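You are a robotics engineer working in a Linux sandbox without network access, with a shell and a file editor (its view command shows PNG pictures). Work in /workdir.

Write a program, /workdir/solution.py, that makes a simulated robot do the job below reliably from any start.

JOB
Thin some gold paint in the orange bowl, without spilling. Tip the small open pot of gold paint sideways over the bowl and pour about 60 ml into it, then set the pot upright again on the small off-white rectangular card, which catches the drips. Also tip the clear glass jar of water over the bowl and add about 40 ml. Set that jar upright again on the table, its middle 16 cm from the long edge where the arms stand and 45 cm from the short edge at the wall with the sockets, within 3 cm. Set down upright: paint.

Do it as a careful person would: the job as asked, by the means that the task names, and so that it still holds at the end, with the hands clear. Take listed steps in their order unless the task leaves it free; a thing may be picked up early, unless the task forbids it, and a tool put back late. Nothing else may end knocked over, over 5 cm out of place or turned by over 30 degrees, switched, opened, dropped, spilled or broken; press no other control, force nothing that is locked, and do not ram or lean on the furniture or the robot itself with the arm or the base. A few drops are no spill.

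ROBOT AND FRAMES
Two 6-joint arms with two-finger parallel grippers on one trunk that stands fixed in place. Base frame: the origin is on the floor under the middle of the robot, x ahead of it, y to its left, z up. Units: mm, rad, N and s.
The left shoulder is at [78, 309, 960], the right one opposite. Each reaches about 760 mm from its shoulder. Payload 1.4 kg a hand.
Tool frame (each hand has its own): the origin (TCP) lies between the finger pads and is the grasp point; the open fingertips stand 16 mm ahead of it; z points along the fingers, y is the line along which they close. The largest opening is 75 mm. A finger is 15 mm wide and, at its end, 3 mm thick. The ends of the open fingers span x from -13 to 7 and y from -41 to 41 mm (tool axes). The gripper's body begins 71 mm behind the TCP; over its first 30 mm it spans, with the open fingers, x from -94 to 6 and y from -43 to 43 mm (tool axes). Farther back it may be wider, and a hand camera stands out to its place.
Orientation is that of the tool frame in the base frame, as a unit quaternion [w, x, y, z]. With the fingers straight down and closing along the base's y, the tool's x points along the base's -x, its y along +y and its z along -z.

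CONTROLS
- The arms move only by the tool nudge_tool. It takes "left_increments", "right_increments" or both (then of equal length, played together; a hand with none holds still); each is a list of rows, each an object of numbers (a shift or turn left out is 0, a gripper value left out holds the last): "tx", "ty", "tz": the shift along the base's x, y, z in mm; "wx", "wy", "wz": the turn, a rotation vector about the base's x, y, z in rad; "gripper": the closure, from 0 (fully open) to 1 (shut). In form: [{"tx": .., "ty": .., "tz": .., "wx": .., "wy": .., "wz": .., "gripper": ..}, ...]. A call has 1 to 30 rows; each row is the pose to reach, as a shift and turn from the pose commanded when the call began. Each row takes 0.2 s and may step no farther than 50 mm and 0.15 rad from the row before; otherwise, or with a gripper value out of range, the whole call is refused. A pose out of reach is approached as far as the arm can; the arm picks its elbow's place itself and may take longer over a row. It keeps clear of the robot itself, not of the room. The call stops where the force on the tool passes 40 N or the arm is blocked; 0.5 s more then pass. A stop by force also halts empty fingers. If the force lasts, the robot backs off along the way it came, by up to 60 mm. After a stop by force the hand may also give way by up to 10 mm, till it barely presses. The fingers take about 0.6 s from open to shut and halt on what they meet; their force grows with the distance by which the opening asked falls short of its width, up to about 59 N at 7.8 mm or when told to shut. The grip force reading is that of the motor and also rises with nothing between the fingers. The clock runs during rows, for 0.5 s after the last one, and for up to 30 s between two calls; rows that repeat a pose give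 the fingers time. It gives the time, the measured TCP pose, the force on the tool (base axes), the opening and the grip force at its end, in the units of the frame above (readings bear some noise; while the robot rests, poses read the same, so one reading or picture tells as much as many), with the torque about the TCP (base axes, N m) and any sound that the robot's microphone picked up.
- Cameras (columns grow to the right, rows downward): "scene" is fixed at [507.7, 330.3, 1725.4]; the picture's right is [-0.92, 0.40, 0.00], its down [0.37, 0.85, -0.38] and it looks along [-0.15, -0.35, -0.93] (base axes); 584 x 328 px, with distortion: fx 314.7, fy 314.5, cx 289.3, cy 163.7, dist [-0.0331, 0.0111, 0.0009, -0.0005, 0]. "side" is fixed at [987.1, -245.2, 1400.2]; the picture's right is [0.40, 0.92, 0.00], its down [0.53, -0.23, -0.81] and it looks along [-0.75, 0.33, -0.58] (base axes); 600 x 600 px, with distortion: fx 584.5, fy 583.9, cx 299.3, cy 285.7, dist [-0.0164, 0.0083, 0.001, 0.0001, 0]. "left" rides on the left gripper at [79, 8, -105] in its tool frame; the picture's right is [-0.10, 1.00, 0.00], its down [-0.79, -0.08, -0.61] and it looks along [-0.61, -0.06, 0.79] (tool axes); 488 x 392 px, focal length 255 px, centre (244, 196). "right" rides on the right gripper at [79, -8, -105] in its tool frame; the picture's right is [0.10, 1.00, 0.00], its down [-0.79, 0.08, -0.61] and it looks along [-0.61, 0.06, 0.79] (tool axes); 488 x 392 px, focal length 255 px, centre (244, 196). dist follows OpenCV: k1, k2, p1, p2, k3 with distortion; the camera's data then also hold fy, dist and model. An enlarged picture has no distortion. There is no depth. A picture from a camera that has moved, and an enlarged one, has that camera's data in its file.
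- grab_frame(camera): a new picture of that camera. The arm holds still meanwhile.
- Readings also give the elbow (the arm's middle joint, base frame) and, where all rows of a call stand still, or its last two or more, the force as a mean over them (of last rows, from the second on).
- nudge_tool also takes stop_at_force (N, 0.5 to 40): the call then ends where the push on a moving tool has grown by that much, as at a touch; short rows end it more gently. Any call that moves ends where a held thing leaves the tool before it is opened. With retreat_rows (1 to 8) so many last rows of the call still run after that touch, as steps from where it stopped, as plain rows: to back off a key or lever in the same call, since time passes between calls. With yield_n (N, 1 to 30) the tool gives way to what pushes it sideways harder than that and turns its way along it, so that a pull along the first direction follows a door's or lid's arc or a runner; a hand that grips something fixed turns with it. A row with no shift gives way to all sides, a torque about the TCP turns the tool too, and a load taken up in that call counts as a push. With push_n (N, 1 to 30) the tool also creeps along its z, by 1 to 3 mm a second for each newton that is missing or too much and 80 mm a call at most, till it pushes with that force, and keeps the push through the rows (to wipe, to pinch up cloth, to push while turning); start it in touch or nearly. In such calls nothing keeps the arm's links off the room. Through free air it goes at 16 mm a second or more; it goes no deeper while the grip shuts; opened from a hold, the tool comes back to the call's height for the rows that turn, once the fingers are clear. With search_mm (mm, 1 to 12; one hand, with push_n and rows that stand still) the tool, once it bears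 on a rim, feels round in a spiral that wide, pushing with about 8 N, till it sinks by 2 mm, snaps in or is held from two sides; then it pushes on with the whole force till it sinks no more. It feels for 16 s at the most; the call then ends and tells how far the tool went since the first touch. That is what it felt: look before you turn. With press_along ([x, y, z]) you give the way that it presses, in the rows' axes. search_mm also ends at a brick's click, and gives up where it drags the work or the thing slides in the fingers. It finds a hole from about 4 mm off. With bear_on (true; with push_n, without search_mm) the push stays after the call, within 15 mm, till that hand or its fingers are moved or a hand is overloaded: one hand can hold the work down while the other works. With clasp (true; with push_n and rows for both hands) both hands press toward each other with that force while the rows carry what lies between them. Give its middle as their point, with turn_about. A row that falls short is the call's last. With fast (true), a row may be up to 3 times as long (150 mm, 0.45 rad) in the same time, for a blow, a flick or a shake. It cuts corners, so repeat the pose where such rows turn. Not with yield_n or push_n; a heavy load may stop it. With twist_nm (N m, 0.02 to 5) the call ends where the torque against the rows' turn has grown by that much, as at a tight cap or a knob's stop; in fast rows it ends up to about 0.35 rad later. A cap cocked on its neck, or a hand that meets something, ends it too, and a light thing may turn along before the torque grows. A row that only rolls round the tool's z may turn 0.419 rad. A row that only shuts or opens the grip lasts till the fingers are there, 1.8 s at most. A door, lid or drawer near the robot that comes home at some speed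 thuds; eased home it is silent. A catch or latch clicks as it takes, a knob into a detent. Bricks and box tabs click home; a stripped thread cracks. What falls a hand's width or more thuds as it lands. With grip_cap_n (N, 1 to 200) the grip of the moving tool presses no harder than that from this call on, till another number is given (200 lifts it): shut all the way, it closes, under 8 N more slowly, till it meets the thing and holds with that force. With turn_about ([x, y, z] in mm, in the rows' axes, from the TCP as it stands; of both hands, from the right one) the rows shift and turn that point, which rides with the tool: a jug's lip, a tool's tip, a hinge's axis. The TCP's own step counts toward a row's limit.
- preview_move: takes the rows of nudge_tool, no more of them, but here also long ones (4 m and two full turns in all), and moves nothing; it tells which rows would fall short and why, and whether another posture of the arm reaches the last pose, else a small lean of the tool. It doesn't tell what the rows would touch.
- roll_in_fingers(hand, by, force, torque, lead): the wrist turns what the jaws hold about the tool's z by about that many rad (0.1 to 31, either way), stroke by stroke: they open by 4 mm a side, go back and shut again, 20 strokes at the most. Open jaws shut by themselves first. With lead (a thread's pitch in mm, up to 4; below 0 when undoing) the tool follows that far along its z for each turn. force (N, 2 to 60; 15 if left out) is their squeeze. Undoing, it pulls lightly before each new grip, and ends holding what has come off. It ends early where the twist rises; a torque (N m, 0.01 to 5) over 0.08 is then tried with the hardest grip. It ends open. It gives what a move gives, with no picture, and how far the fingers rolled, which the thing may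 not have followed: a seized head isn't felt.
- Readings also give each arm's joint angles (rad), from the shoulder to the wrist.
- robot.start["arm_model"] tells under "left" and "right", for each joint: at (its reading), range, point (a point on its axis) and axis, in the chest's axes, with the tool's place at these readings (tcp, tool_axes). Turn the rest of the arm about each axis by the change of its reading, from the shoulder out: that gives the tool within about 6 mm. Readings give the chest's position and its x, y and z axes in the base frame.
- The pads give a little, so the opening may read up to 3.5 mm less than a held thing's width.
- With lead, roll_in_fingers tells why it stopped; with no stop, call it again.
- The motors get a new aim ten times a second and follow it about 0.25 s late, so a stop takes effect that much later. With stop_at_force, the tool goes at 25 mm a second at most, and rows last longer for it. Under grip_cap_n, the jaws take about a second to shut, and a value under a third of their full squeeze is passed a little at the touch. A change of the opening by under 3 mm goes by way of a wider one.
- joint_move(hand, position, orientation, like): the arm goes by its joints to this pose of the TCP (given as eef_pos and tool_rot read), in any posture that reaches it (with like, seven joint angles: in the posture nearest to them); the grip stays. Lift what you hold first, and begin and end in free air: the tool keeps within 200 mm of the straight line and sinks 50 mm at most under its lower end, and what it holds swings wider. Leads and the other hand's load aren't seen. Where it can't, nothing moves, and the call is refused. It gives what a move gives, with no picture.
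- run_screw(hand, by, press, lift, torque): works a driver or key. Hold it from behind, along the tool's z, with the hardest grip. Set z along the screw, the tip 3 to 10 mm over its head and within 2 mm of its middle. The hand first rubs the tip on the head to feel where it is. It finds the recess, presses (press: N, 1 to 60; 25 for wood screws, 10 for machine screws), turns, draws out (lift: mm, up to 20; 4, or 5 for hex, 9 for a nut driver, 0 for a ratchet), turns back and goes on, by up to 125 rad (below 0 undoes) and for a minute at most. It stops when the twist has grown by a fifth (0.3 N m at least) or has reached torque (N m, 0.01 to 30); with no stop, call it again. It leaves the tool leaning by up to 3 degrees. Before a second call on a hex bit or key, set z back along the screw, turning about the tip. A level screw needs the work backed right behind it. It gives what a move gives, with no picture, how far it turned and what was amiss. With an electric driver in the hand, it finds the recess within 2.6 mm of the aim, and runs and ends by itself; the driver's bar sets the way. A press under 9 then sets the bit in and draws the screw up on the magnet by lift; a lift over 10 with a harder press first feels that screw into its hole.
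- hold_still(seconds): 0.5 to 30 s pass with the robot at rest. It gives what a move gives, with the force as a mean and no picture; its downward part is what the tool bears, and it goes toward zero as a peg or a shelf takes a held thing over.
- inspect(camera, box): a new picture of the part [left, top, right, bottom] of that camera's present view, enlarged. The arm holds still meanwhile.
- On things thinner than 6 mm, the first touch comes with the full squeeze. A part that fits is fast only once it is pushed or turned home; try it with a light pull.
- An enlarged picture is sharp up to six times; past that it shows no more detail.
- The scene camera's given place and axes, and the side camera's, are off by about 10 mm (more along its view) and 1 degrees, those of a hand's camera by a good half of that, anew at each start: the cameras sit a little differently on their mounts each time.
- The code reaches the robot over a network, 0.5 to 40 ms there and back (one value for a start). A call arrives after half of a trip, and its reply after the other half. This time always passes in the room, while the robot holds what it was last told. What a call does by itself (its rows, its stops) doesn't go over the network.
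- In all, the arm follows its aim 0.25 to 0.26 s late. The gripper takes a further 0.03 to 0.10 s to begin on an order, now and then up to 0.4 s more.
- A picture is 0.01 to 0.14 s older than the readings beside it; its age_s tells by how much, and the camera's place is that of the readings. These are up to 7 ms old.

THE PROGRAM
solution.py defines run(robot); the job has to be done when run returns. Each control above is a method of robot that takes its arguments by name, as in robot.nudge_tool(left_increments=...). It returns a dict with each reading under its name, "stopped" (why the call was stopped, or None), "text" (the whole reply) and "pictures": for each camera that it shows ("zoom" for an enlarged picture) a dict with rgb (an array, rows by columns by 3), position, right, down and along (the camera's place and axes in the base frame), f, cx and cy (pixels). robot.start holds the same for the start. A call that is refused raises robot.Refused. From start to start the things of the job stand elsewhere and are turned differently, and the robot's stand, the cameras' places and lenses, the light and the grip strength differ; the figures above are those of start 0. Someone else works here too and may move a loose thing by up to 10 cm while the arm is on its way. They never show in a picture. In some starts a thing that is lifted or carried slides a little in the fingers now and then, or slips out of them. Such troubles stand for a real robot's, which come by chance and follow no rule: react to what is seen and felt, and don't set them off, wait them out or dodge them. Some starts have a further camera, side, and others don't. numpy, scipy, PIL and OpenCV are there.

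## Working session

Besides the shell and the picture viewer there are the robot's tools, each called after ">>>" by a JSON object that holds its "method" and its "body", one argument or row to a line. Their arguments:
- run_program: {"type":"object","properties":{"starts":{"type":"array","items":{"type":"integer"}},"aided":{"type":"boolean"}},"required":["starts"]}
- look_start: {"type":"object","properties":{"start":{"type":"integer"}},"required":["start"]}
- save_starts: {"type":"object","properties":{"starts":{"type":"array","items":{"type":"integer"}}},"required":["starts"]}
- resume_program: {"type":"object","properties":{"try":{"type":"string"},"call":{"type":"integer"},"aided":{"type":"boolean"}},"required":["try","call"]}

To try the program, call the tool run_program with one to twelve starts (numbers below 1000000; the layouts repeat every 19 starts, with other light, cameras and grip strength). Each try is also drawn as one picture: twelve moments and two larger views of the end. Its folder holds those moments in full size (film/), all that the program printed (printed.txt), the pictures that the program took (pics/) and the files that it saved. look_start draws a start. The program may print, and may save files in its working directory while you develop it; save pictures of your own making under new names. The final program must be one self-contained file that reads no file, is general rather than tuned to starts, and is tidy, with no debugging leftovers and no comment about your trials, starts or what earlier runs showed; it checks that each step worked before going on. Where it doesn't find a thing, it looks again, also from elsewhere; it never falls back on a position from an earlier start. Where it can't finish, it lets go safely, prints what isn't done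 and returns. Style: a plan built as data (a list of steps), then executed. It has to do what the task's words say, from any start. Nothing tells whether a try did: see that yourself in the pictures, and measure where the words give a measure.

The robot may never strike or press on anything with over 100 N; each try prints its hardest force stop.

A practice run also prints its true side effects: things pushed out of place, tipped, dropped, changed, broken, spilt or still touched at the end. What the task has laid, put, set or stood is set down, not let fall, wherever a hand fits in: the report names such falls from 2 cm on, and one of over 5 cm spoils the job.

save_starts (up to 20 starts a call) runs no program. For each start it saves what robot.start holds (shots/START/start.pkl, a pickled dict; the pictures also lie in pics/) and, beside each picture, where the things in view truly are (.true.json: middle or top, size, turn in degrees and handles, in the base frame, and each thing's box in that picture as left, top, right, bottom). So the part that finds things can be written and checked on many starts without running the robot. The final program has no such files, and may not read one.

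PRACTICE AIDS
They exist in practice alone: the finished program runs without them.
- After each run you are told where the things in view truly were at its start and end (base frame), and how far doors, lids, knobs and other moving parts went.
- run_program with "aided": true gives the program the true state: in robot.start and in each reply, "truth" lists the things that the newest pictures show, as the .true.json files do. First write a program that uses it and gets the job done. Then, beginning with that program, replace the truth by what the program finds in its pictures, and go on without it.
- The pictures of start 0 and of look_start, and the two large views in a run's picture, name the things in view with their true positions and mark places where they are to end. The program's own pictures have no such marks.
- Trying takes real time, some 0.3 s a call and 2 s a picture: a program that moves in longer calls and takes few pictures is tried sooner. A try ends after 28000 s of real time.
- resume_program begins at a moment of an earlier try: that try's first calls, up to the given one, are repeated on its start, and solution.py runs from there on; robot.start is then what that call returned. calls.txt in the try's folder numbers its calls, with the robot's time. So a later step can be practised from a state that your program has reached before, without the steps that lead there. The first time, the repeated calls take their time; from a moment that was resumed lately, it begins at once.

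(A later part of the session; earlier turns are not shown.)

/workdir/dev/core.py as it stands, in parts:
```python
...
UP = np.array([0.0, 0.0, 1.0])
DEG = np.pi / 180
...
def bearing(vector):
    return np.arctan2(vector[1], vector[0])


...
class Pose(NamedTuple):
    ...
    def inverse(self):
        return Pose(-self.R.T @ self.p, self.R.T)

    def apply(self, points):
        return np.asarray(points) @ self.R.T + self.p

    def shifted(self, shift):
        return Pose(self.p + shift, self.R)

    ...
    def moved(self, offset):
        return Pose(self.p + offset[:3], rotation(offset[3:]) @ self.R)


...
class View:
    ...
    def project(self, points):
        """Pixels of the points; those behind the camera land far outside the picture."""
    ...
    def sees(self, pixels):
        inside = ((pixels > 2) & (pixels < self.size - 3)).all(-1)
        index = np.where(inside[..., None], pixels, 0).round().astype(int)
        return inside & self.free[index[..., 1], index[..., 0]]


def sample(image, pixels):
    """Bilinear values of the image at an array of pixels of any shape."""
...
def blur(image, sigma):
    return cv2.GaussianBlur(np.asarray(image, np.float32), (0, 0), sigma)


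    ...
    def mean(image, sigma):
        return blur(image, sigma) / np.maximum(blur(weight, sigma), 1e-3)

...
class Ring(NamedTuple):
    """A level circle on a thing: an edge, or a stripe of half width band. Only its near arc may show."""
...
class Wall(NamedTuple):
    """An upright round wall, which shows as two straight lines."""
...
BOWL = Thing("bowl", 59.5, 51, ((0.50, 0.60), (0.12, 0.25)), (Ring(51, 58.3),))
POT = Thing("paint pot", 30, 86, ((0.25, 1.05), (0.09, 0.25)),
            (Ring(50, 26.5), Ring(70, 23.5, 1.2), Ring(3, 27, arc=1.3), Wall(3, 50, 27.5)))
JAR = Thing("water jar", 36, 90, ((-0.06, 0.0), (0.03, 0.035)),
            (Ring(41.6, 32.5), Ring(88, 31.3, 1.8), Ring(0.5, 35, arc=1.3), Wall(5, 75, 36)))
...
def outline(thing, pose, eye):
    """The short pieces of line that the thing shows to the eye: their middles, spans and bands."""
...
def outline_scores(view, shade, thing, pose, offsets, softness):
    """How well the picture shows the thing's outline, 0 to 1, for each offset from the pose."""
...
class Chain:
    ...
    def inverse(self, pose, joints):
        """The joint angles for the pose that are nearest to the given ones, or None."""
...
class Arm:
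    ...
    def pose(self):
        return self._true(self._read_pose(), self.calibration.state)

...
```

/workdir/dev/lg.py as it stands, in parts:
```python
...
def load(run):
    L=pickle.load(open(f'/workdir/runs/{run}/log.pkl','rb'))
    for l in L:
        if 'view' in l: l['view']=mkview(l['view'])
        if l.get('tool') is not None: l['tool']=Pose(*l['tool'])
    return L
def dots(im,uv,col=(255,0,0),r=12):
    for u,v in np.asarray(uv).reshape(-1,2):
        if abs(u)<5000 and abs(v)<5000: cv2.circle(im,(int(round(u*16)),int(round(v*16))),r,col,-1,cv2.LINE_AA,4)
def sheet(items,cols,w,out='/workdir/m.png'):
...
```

```bash
cd /workdir/dev; for s in 0 7 2 9 4 13; do echo == $s; grep -E "POUR|stance|HUNT|STOP|SOUND" ../runs/010_start$s/log.txt | awk '{ $1=""; printf "%s |", $0} END {print ""}' | sed 's/POUR//g; s/paint pot/P/g; s/water jar/W/g; s/tilt //g; s/  */ /g' | cut -c1-900; done
python3 - <<'E'
from lg import *
L=load('010_start0')
it=[(l['tag'][5:],l['view'].rgb) for l in L if l['tag'].startswith('side')]
print(len(it))
sheet([i for i in it if i[0].startswith('paint')],5,300)
E
```

```text
== 0
 89.6 stance [-60.7 -54. ] radial -49 | 103.8 P go 55.2 | 105.4 P go 60.3 | 107.0 P go 65.3 | 108.6 P go 69.9 | 109.8 P near 71.9 | 111.4 P fine 76.3 | 113.9 P hold 76.3 | 116.5 P hold 76.3 | 119.0 P hold 76.3 | 121.2 P back 46.2 | 123.9 P up 1.5 | 129.4 P drip 1.5 | 207.9 stance [48.8 54. ] radial 37 | 221.5 W go 55.0 | 222.7 W go 57.0 | 223.9 W go 59.2 | 225.0 W near 61.2 | 226.6 W fine 65.2 | 228.2 W hold 65.2 | 229.7 W hold 65.2 | 231.3 W hold 65.2 | 233.1 W back 45.7 | 235.7 W up 1.5 | 238.2 W drip 1.5 | 261.6 HUNT W | 301.1 HUNT W | 340.5 HUNT W | 392.9 HUNT W |
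== 7
 89.5 stance [-63.5 -54. ] radial -51 | 104.1 P go 55.0 | 105.7 P go 60.0 | 107.3 P go 65.1 | 108.9 P go 69.9 | 110.1 P near 72.1 | 111.7 P fine 76.1 | 114.2 P hold 76.2 | 116.8 P hold 76.2 | 119.4 P hold 76.2 | 121.6 P back 46.3 | 124.2 P up 1.8 | 129.8 P drip 1.8 | 159.2 HUNT P |
== 2
 89.7 stance [-25.8 54. ] radial -26 | 106.8 P near 72.2 | 108.3 P fine 76.1 | 110.8 P hold 76.1 | 113.4 P hold 76.0 | 115.9 P hold 76.0 | 121.7 P up 1.8 | 127.2 P drip 1.8 | 155.2 HUNT P |
== 9
 91.5 stance [-11.1 66. ] radial -23 | 107.7 P near 66.0 | 109.3 P fine 70.3 | 111.9 P hold 70.3 | 114.4 P hold 70.3 | 117.0 P hold 70.3 | 122.5 P up 1.8 | 128.1 P drip 1.7 | 206.8 stance [ 0.5 54. ] radial 1 | 220.8 W near 58.1 | 222.4 W fine 61.7 | 223.9 W hold 61.7 | 225.5 W hold 61.7 | 227.0 W hold 61.7 | 232.2 W up 2.1 | 234.8 W drip 2.1 |
== 4
 90.1 stance [-36.1 54. ] radial -36 | 107.1 P near 78.1 | 108.6 P fine 82.0 | 111.2 P hold 82.0 | 113.7 P hold 82.0 | 116.2 P hold 82.0 | 124.7 P up 1.2 | 130.2 P drip 1.3 | 156.7 HUNT P | 199.0 HUNT P | 241.4 HUNT P | 283.7 HUNT P |
== 13
 90.9 stance [-27.8 54. ] radial -28 | 107.2 P near 71.5 | 108.8 P fine 76.2 | 111.3 P hold 76.2 | 113.8 P hold 76.2 | 116.4 P hold 76.2 | 121.8 P up 1.3 | 127.3 P drip 1.3 | 205.1 stance [34.2 54. ] radial 10 | 220.4 W near 61.0 | 222.0 W fine 64.8 | 223.5 W hold 64.8 | 225.0 W hold 64.8 | 226.6 W hold 64.8 | 232.2 W up 1.3 | 234.7 W drip 1.4 |
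23
```

View /workdir/m.png

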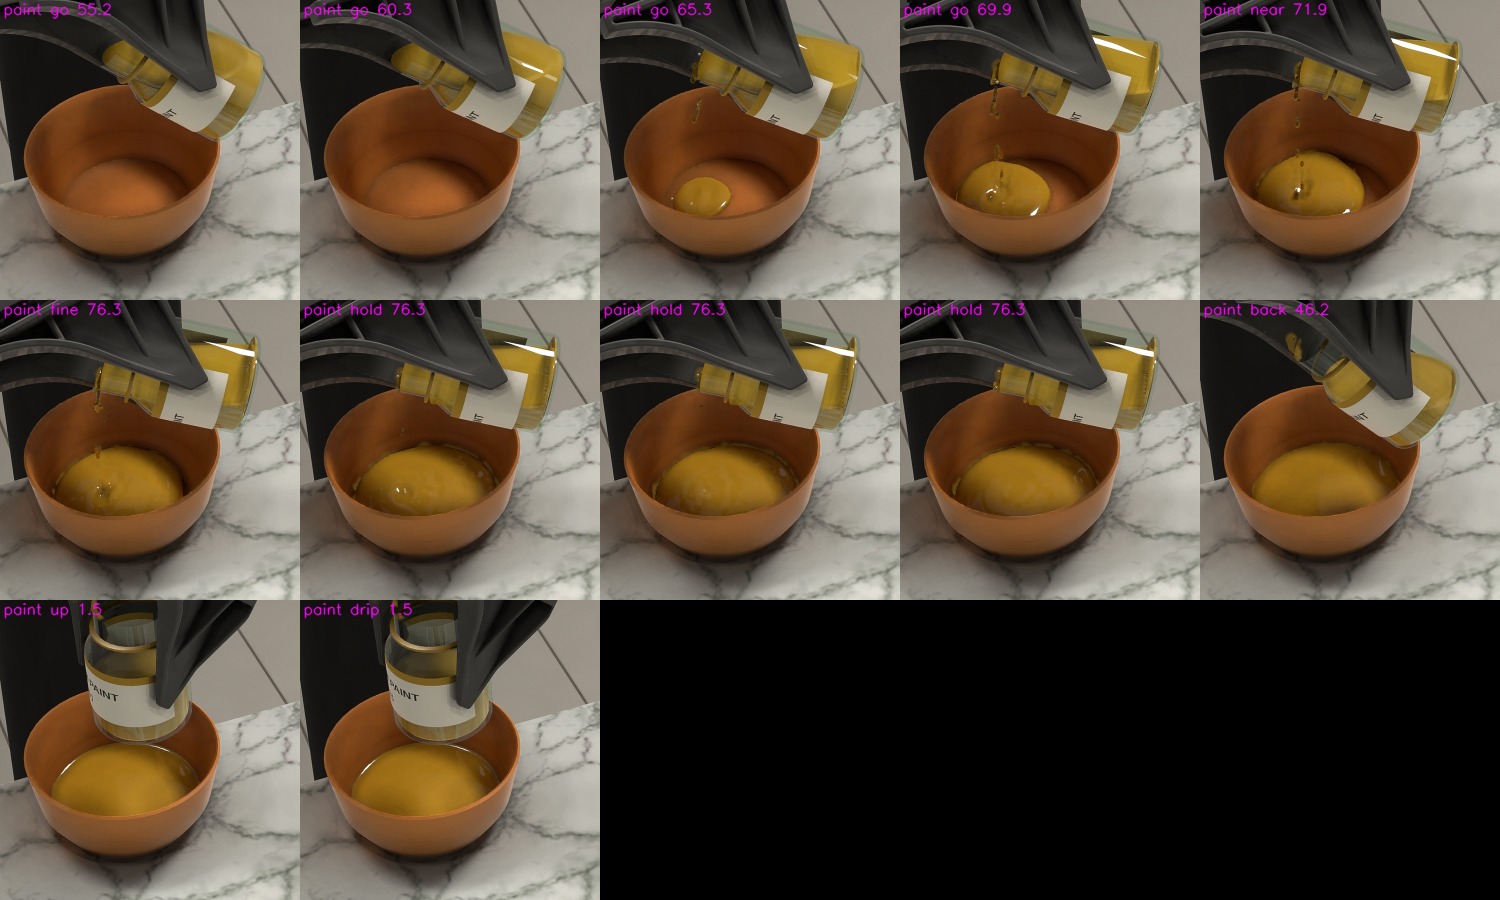

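```bash
cd /workdir/dev; python3 - <<'E'
from lg import *
L=load('010_start0')
it=[(l['tag'][5:],l['view'].rgb) for l in L if l['tag'].startswith('side water')]
it=[it[i] for i in (1,2,3,4,5,7,8,10)]
b=[l for l in L if l['tag'].startswith('look_at_bowl')]
def crop(l,thing,h=60):
    v=l['view']; p=Pose(*l['places'][thing]).p if thing in l['places'] else None
    u,w=v.project(p+30*UP).astype(int); 
    return v.rgb[max(0,w-h):w+h,max(0,u-h):u+h]
for l in b[1:3]: it.append(('bowl',crop(l,'bowl',80)))
for run,th in (('010_start0','water jar'),('010_start7','paint pot'),('010_start2','paint pot'),('010_start4','paint pot'),('010_start13','paint pot')):
    l=[l for l in load(run) if l['tag'].startswith('set_down>locate>look_down') and th in l['places']][0]
    it.append((run[4:],crop(l,th,70)))
sheet(it,5,300)
E
```

```text
(no output)
```

View /workdir/m.png

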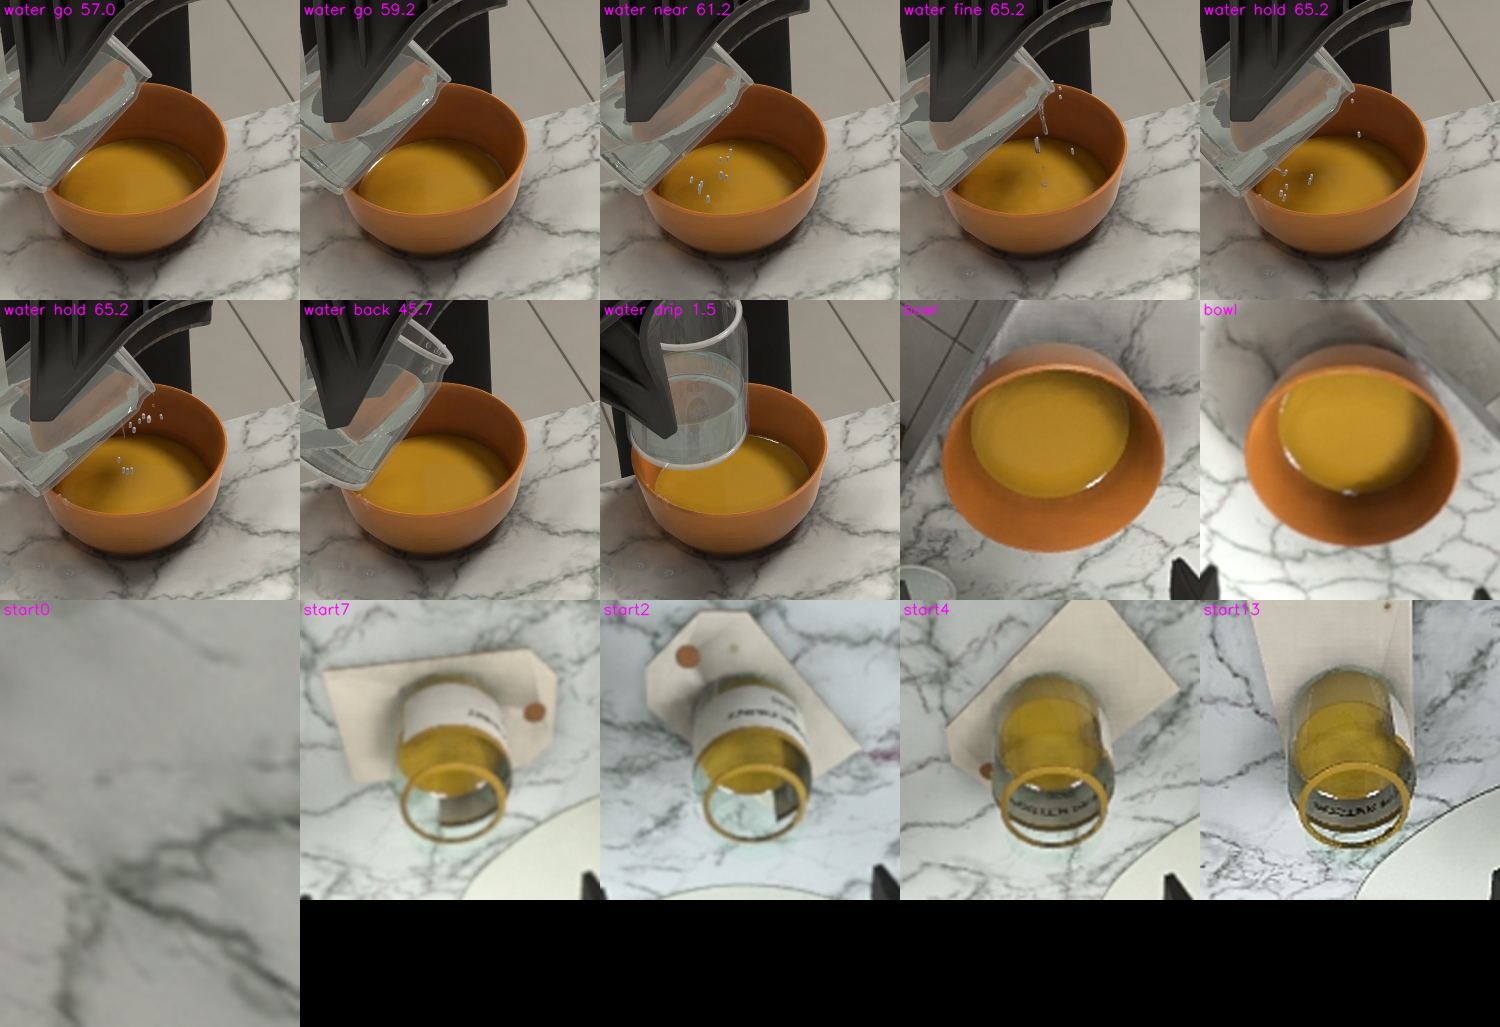

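```bash
cd /workdir/dev; python3 - <<'E'
from lg import *
it=[]
for run in ('010_start0','010_start9','010_start13'):
    L=load(run)
    for name in ('paint pot','water jar'):
        H=[l for l in L if l.get('load') and l['load'][0]==name]
        if run=='010_start13' and name=='paint pot': sel=[H[0],H[3],H[-1]]
        elif run=='010_start0' and name=='water jar': sel=[H[0],H[3],H[-1]]
        elif run=='010_start9': sel=[H[0],H[3],H[-1]]
        else: continue
        for l in sel: it.append((run[4:]+' '+l['tag'],l['view'].rgb))
sheet(it,3,488)
E
```

```text
(no output)
```

View /workdir/m.png

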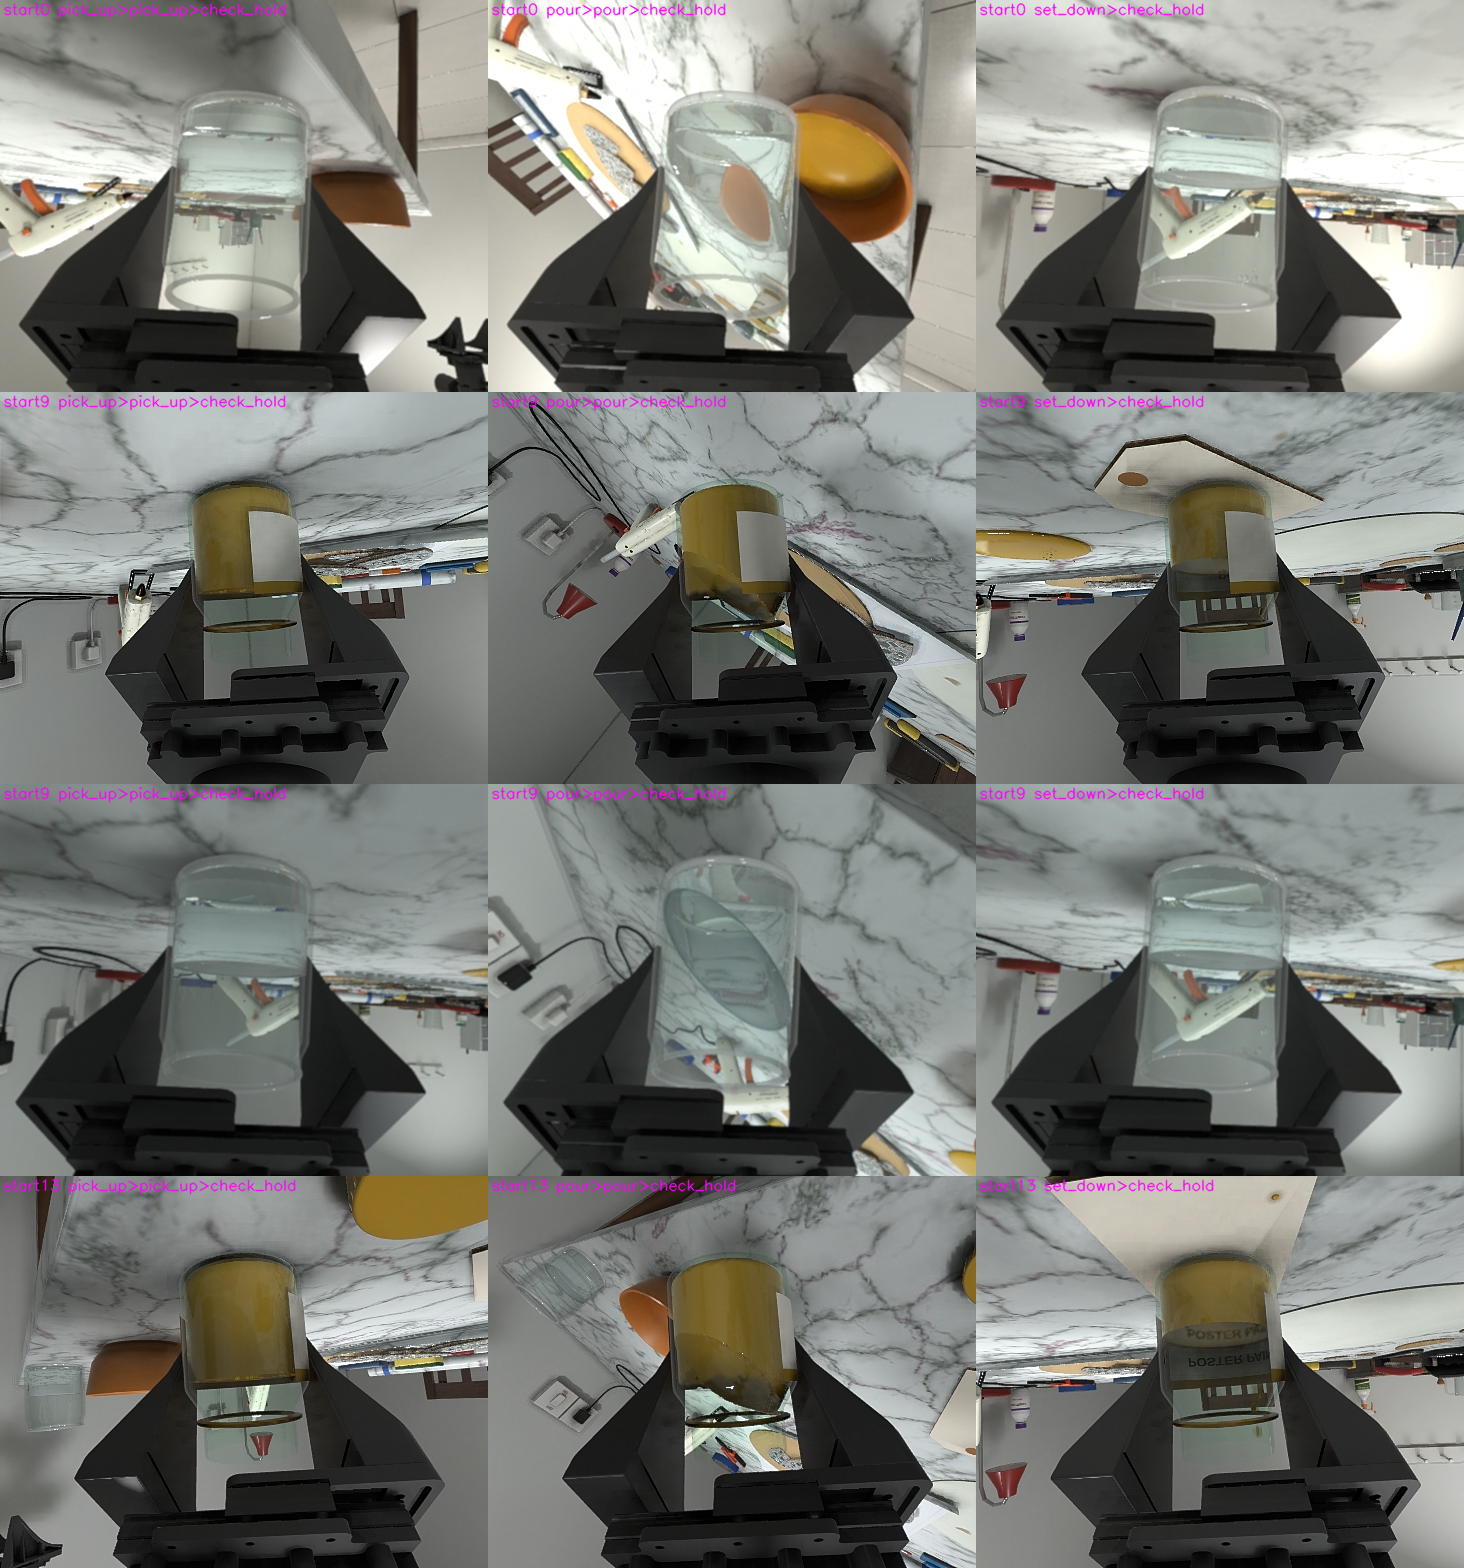

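```bash
cd /workdir/dev; cat > t_close.py <<'E'
from lg import *
TH={'paint pot':POT,'water jar':JAR}
def crop(v,pose,thing,z=3,over=True,hw=80,hh=125):
    c=v.project(pose.apply(45*UP)); o=c-[hw,hh]
    M=np.array([[z,0,-z*o[0]],[0,z,-z*o[1]]]); im=cv2.warpAffine(v.rgb,M,(2*hw*z,2*hh*z),flags=cv2.INTER_CUBIC)
    lo,hi=np.percentile(im,[8,99]); im=((im-lo)/(hi-lo)*255).clip(0,255).astype(np.uint8)
    if over: dots(im,(v.project(outline(thing,pose,v.pose.p)[0])-o)*z,(255,0,0),22)
    return im[::-1,::-1].copy()
if __name__=='__main__':
    it=[]
    for run,name,k in (('010_start0','water jar',-1),('010_start9','water jar',1),('010_start13','water jar',1),('010_start13','paint pot',-1),('010_start7','paint pot',1),('010_start2','paint pot',-1)):
        l=[l for l in load(run) if l.get('load') and l['load'][0]==name][k]
        it.append((run[4:],crop(l['view'],l['tool']@Pose(*l['load'][1]),TH[name])))
    sheet(it,3,480)
E
python3 t_close.py
```

```text
(no output)
```

View /workdir/m.png

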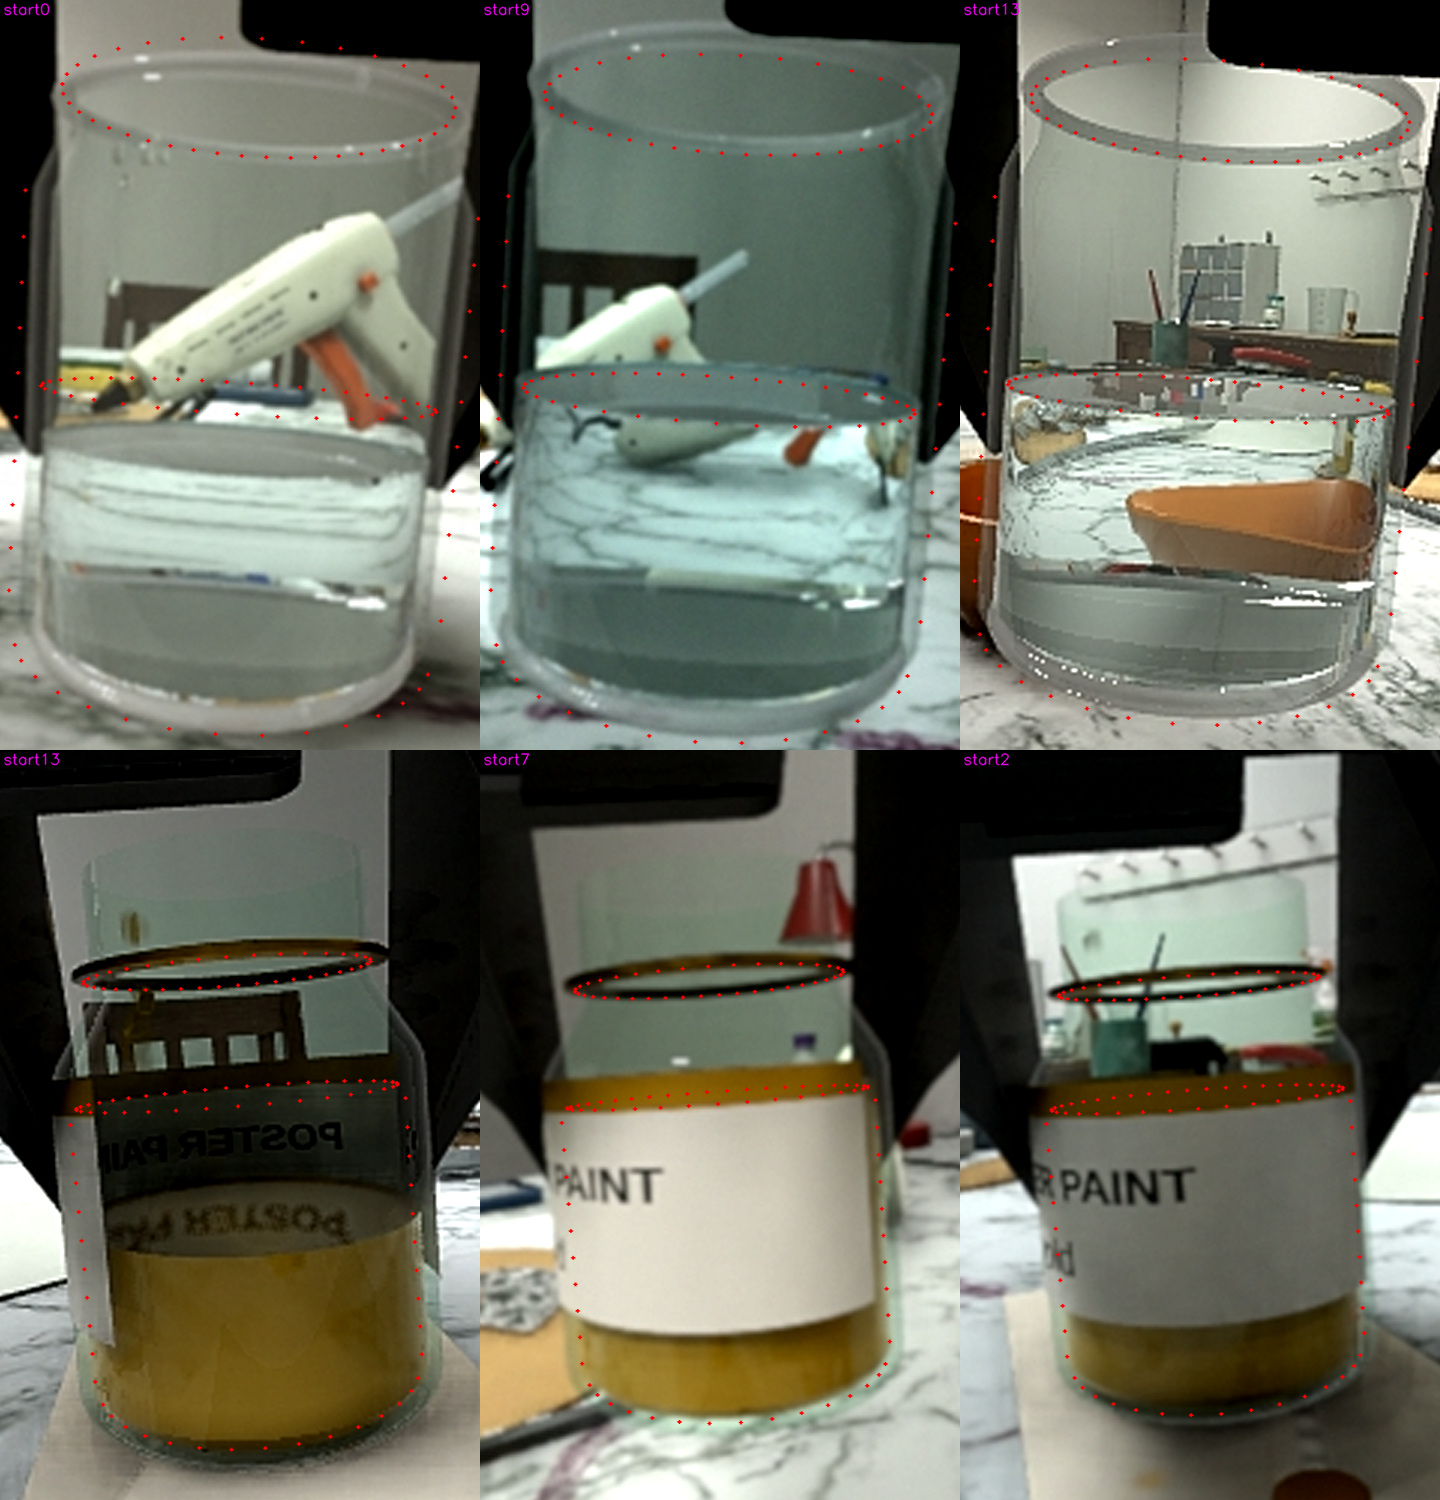

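```bash
cd /workdir/dev; cat > cases.py <<'E'
from lg import *
import glob,os
TH={'paint pot':POT,'water jar':JAR}
def cases(name,pats=('009_*','010_*')):
    out=[]
    for run in sorted(sum([glob.glob('/workdir/runs/'+p) for p in pats],[])):
        run=os.path.basename(run); L=load(run); poured=False; last=None
        for i,l in enumerate(L):
            if l.get('tool') is None: continue
            tag=l['tag'].replace('pick_up>pick_up','pick_up').replace('pour>pour','pour'); mine=l['side']==('left' if name=='paint pot' else 'right')
            if not mine or 'hunt' in tag: continue
            if l['load'] and l['load'][0]==name:
                pose=l['tool']@Pose(*l['load'][1]); tilt=np.arccos(min(1,pose.R[2,2]))/DEG
                if last is not None and last>30 and tilt<10 and not run.startswith('009'): poured=True
                last=tilt; kind='held' if tilt<10 else 'tipped'
            elif name in l['places'] and tag in('pick_up','set_down'): pose=Pose(*l['places'][name]); kind='near'
            elif name in l['places'] and tag.endswith('look_down') and not tag.startswith('look_at'):
                nx=L[i+1] if i+1<len(L) and name in L[i+1]['places'] and tag.startswith('pick') else l
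                pose=Pose(*nx['places'][name]); kind='far'
            else: continue
            if tag.startswith('set_down') and kind!='held' and name=='paint pot': pose=pose.shifted(2*UP)
            out.append(dict(run=run,i=i,tag=tag,kind=kind,poured=poured,view=l['view'],pose=pose,tool=l['tool'],l=l))
    return out
E
cat > t_hough.py <<'E'
from cases import *
import sys
from scipy.ndimage import maximum_filter
name=sys.argv[1]; base=TH[name]; C=cases(name); rs=np.arange(base.radius-12,base.radius+2.1,0.7); hs=np.arange(-2,94,1.0)
def ringmap(c,far,band):
    v=c['view']; pose=c['pose']; eye=pose.inverse().apply(v.pose.p); a=bearing(eye)+(np.pi if far else 0)+np.linspace(-1.45,1.45,19)
    P=np.stack(np.broadcast_arrays(rs[None,:,None]*np.cos(a),rs[None,:,None]*np.sin(a),hs[:,None,None]),-1)
    uv=v.project(pose.apply(P)); px=(uv[:,:,1:]+uv[:,:,:-1])/2; al=uv[:,:,1:]-uv[:,:,:-1]; ln=np.linalg.norm(al,axis=-1)
    scale=v.f/np.linalg.norm(pose.p+45*UP-v.pose.p); al=al*(max(1,scale*max(1.6*band,0.5))/(ln+1e-6))[...,None]; ac=al[...,::-1]*[1,-1]
    sh=blur(np.log(v.rgb+12.0),0.7); m,l,r,f,b=(sample(sh,px+s) for s in (0,ac,-ac,al,-al))
    e=np.linalg.norm(l-r,axis=-1); st=np.sqrt(np.maximum(0,((m-l)*(m-r)).sum(-1)))-0.25*e
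    ct=np.maximum(0,(st if band else e)-0.7*np.linalg.norm(f-b,axis=-1)); w=v.sees(px)*ln
    return (w*ct/(ct+0.08)).sum(-1)/np.maximum(w.sum(-1),0.45*ln.sum(-1))
rows=[]
for kinds in (('far',),('near','held','tipped')):
    S=[c for c in C if c['kind'] in kinds]; ims=[]
    for band in (0,1.2,2.2):
        for far in (0,1):
            M=np.mean([ringmap(c,far,band) for c in S],0); ims.append(np.pad(M[::-1],((0,0),(0,1)),constant_values=1))
            pk=np.argwhere((M==maximum_filter(M,7))); pk=sorted(pk,key=lambda p:-M[tuple(p)])[:5]
            print(kinds[0],len(S),'band',band,'far' if far else 'near',' '.join('(h%.0f r%.1f %.2f)'%(hs[i],rs[j],M[i,j]) for i,j in pk))
    rows.append(np.hstack(ims))
im=cv2.applyColorMap((np.hstack(rows)*330).clip(0,255).astype(np.uint8),cv2.COLORMAP_INFERNO); cv2.imwrite('/workdir/m_%s.png'%name[:1],cv2.resize(im,None,fx=5,fy=5,interpolation=cv2.INTER_NEAREST))
E
python3 t_hough.py 'paint pot' & python3 t_hough.py 'water jar' > /tmp/j.txt; wait; cat /tmp/j.txt; python3 -c "
import cv2,numpy as np
cv2.imwrite('/workdir/m.png',np.vstack([cv2.imread('/workdir/m_p.png'),cv2.imread('/workdir/m_w.png')]))"
```

```text
far 23 band 0 near (h-2 r26.4 0.68) (h50 r29.2 0.67) (h70 r25.0 0.66) (h70 r22.2 0.66) (h30 r28.5 0.41)
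far 23 band 0 far (h71 r24.3 0.85) (h78 r18.0 0.79) (h54 r30.6 0.78) (h63 r20.1 0.75) (h35 r32.0 0.42)
far 23 band 1.2 near (h69 r22.9 0.31) (h12 r29.2 0.06) (h37 r29.2 0.06) (h46 r30.6 0.06) (h88 r18.0 0.06)
far 23 band 1.2 far (h70 r23.6 0.51) (h52 r29.2 0.29) (h43 r27.8 0.07) (h47 r24.3 0.07) (h49 r18.0 0.06)
far 23 band 2.2 near (h68 r22.2 0.49) (h56 r18.7 0.18) (h13 r30.6 0.17) (h5 r26.4 0.16) (h87 r18.0 0.14)
far 23 band 2.2 far (h71 r22.9 0.66) (h55 r26.4 0.42) (h49 r18.0 0.16) (h20 r18.0 0.14) (h41 r25.0 0.13)
near 137 band 0 near (h71 r23.6 0.84) (h70 r29.2 0.80) (h3 r25.7 0.70) (h55 r30.6 0.68) (h55 r19.4 0.67)
near 137 band 0 far (h71 r22.2 0.84) (h70 r18.0 0.84) (h54 r29.9 0.76) (h54 r20.1 0.73) (h47 r27.1 0.52)
near 137 band 1.2 near (h70 r22.9 0.67) (h69 r29.2 0.53) (h3 r27.1 0.15) (h53 r18.0 0.15) (h54 r31.3 0.13)
near 137 band 1.2 far (h70 r20.8 0.61) (h73 r29.2 0.47) (h52 r29.9 0.27) (h53 r26.4 0.27) (h32 r30.6 0.05)
near 137 band 2.2 near (h70 r24.3 0.58) (h71 r18.7 0.57) (h69 r29.9 0.49) (h53 r31.3 0.47) (h53 r18.0 0.41)
near 137 band 2.2 far (h51 r29.9 0.52) (h70 r21.5 0.51) (h52 r26.4 0.50) (h75 r18.0 0.39) (h58 r31.3 0.14)
far 17 band 0 near (h90 r30.3 0.67) (h41 r32.4 0.56) (h1 r31.0 0.53) (h7 r33.8 0.52) (h13 r31.0 0.38)
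far 17 band 0 far (h16 r29.6 0.61) (h42 r32.4 0.55) (h39 r35.2 0.53) (h89 r31.0 0.48) (h92 r38.0 0.31)
far 17 band 1.2 near (h89 r31.7 0.39) (h1 r32.4 0.12) (h10 r32.4 0.11) (h43 r31.7 0.09) (h20 r35.9 0.07)
far 17 band 1.2 far (h14 r32.4 0.27) (h41 r31.0 0.17) (h91 r31.0 0.13) (h29 r38.0 0.11) (h81 r37.3 0.10)
far 17 band 2.2 near (h89 r31.7 0.59) (h45 r31.7 0.18) (h37 r28.9 0.18) (h41 r30.3 0.17) (h11 r32.4 0.15)
far 17 band 2.2 far (h14 r32.4 0.41) (h43 r29.6 0.27) (h91 r31.0 0.20) (h82 r37.3 0.15) (h29 r32.4 0.14)
near 86 band 0 near (h1 r33.8 0.51) (h5 r32.4 0.50) (h42 r32.4 0.48) (h-2 r28.9 0.48) (h41 r28.2 0.45)
near 86 band 0 far (h43 r31.0 0.56) (h89 r28.9 0.44) (h3 r24.0 0.44) (h-1 r36.6 0.39) (h37 r24.0 0.33)
near 86 band 1.2 near (h2 r31.7 0.19) (h0 r27.5 0.18) (h18 r31.7 0.15) (h16 r26.1 0.15) (h19 r34.5 0.14)
near 86 band 1.2 far (h90 r32.4 0.25) (h89 r29.6 0.24) (h88 r25.4 0.24) (h91 r38.0 0.22) (h1 r25.4 0.21)
near 86 band 2.2 near (h2 r31.0 0.33) (h47 r25.4 0.20) (h48 r36.6 0.18) (h16 r25.4 0.18) (h48 r31.0 0.18)
near 86 band 2.2 far (h89 r31.7 0.39) (h88 r28.9 0.38) (h87 r24.7 0.36) (h1 r25.4 0.23) (h47 r27.5 0.20)
```

View /workdir/m.png

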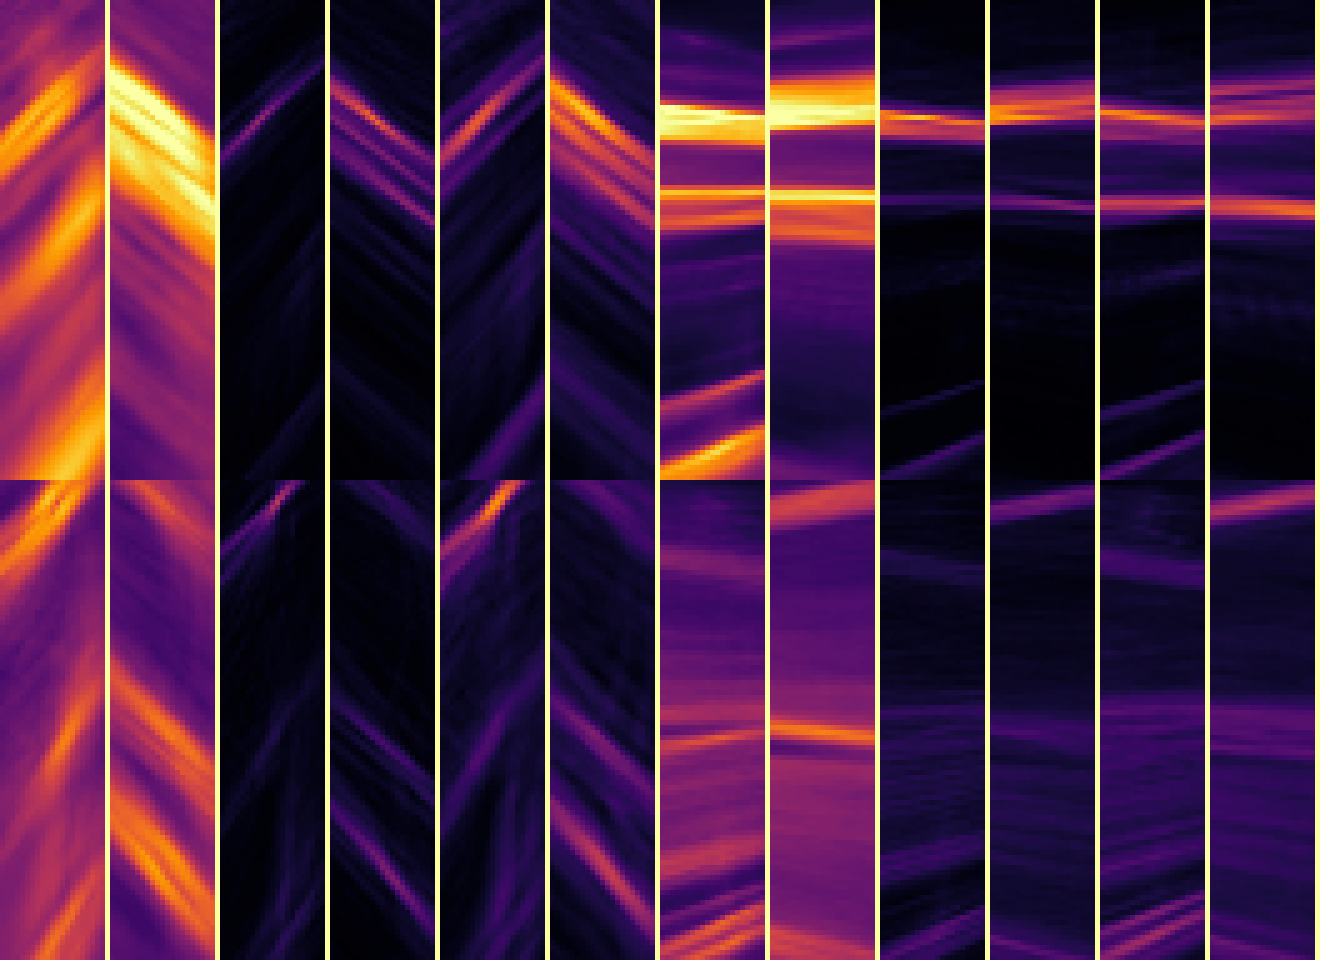

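```bash
cd /workdir/dev; cp -r /workdir/dev /workdir/dev_bak1; cat > t_model.py <<'E'
from cases import *
import sys
name=sys.argv[1]; base=TH[name]; C=cases(name); rng=np.random.default_rng(0)
for c in C: c['shade']=blur(np.log(c['view'].rgb+12.0),0.7)
g=np.mgrid[-3:4,-3:4].reshape(2,-1).T*0.6; off=np.c_[g,np.zeros((len(g),4))]
def best(parts,S): 
    t=base._replace(parts=parts); return np.mean([outline_scores(c['view'],c['shade'],t,c['pose'],off[[24]],0.5)[0] for c in S])
far=[c for c in C if c['kind']=='far']; near=[c for c in C if c['kind']!='far']
M={'paint pot':[Ring(70,23.3,1.5),Ring(54,29),Ring(2.5,26.3,arc=1.3),Wall(8,45,28)],
   'water jar':[Ring(89,31.7,2.2),Ring(2,31.5,2.2,arc=1.3),Wall(8,70,35),Ring(0.5,33,arc=1.3)]}[name]
for it in range(3):
    t=base._replace(parts=tuple(M))
    for c in C:
        if 'pose0' not in c: c['pose0']=c['pose']
        o=np.c_[np.mgrid[-4:5,-4:5,-2:3].reshape(3,-1).T*0.5,np.zeros((405,3))]
        if c['kind']=='far': o=o[o[:,2]==0]
        s=outline_scores(c['view'],c['shade'],t,c['pose0'],o,0.5)-0.004*np.linalg.norm(o,axis=1); c['pose']=c['pose0'].moved(o[s.argmax()])
    for k,p in enumerate(M):
        for f,steps in (('height',(-.8,-.4,.4,.8)),('radius',(-1.5,-.8,-.4,.4,.8,1.5)),('band',(-.4,.4))):
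            if not hasattr(p,f) or (f=='band' and p.band==0): continue
            opts=[M[k]]+[M[k]._replace(**{f:round(getattr(M[k],f)+d,1)}) for d in steps]
            M[k]=max(opts,key=lambda q:best((q,),far)+best((q,),near))
    print(it,[(tuple(np.round(p,1).tolist()),round(best((p,),far),2).item(),round(best((p,),near),2).item()) for p in M],flush=True)
for r in np.arange(base.radius-5,base.radius+1.6,0.8):
    print('r%.1f'%r,*['%.2f/%.2f'%(best((Wall(8,45,r,b),),far),best((Wall(8,45,r,b),),near)) for b in (0,1.2)],end='; ')
E
python3 t_model.py 'paint pot' & python3 t_model.py 'water jar' > /tmp/j.txt; wait; echo; cat /tmp/j.txt
```

```text
0 [((70.0, 23.3, 1.5, 3.1), 0.61, 0.72), ((54.0, 30.5, 0.0, 3.1), 0.75, 0.73), ((2.5, 26.3, 0.0, 1.3), 0.66, 0.74), ((8.0, 45.0, 28.0, 0.0), 0.62, 0.63)]
1 [((70.0, 23.3, 1.5, 3.1), 0.62, 0.72), ((54.0, 30.5, 0.0, 3.1), 0.76, 0.74), ((2.5, 26.3, 0.0, 1.3), 0.65, 0.75), ((8.0, 45.0, 28.0, 0.0), 0.61, 0.62)]
2 [((70.0, 23.3, 1.5, 3.1), 0.62, 0.72), ((54.0, 30.5, 0.0, 3.1), 0.76, 0.74), ((2.5, 26.3, 0.0, 1.3), 0.65, 0.75), ((8.0, 45.0, 28.0, 0.0), 0.61, 0.62)]
r25.0 0.60/0.31 0.01/0.04; r25.8 0.61/0.37 0.01/0.04; r26.6 0.60/0.42 0.02/0.09; r27.4 0.61/0.50 0.02/0.08; r28.2 0.61/0.61 0.05/0.05; r29.0 0.56/0.46 0.08/0.09; r29.8 0.56/0.41 0.05/0.06; r30.6 0.52/0.38 0.02/0.04; r31.4 0.39/0.24 0.02/0.04; 
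0 [((89.0, 31.7, 2.2, 3.1), 0.46, 0.46), ((2.0, 31.5, 2.2, 1.3), 0.14, 0.41), ((8.0, 70.0, 35.0, 0.0), 0.42, 0.37), ((0.5, 33.0, 0.0, 1.3), 0.49, 0.58)]
1 [((89.0, 31.7, 2.2, 3.1), 0.46, 0.46), ((2.0, 31.5, 2.2, 1.3), 0.14, 0.41), ((8.0, 70.0, 35.0, 0.0), 0.42, 0.37), ((0.5, 33.0, 0.0, 1.3), 0.49, 0.58)]
2 [((89.0, 31.7, 2.2, 3.1), 0.46, 0.46), ((2.0, 31.5, 2.2, 1.3), 0.14, 0.41), ((8.0, 70.0, 35.0, 0.0), 0.42, 0.37), ((0.5, 33.0, 0.0, 1.3), 0.49, 0.58)]
r31.0 0.49/0.34 0.10/0.12; r31.8 0.52/0.41 0.13/0.17; r32.6 0.53/0.45 0.11/0.12; r33.4 0.50/0.35 0.09/0.08; r34.2 0.43/0.30 0.07/0.08; r35.0 0.41/0.41 0.04/0.03; r35.8 0.34/0.28 0.05/0.04; r36.6 0.31/0.17 0.02/0.04; r37.4 0.27/0.17 0.02/0.03; 
```

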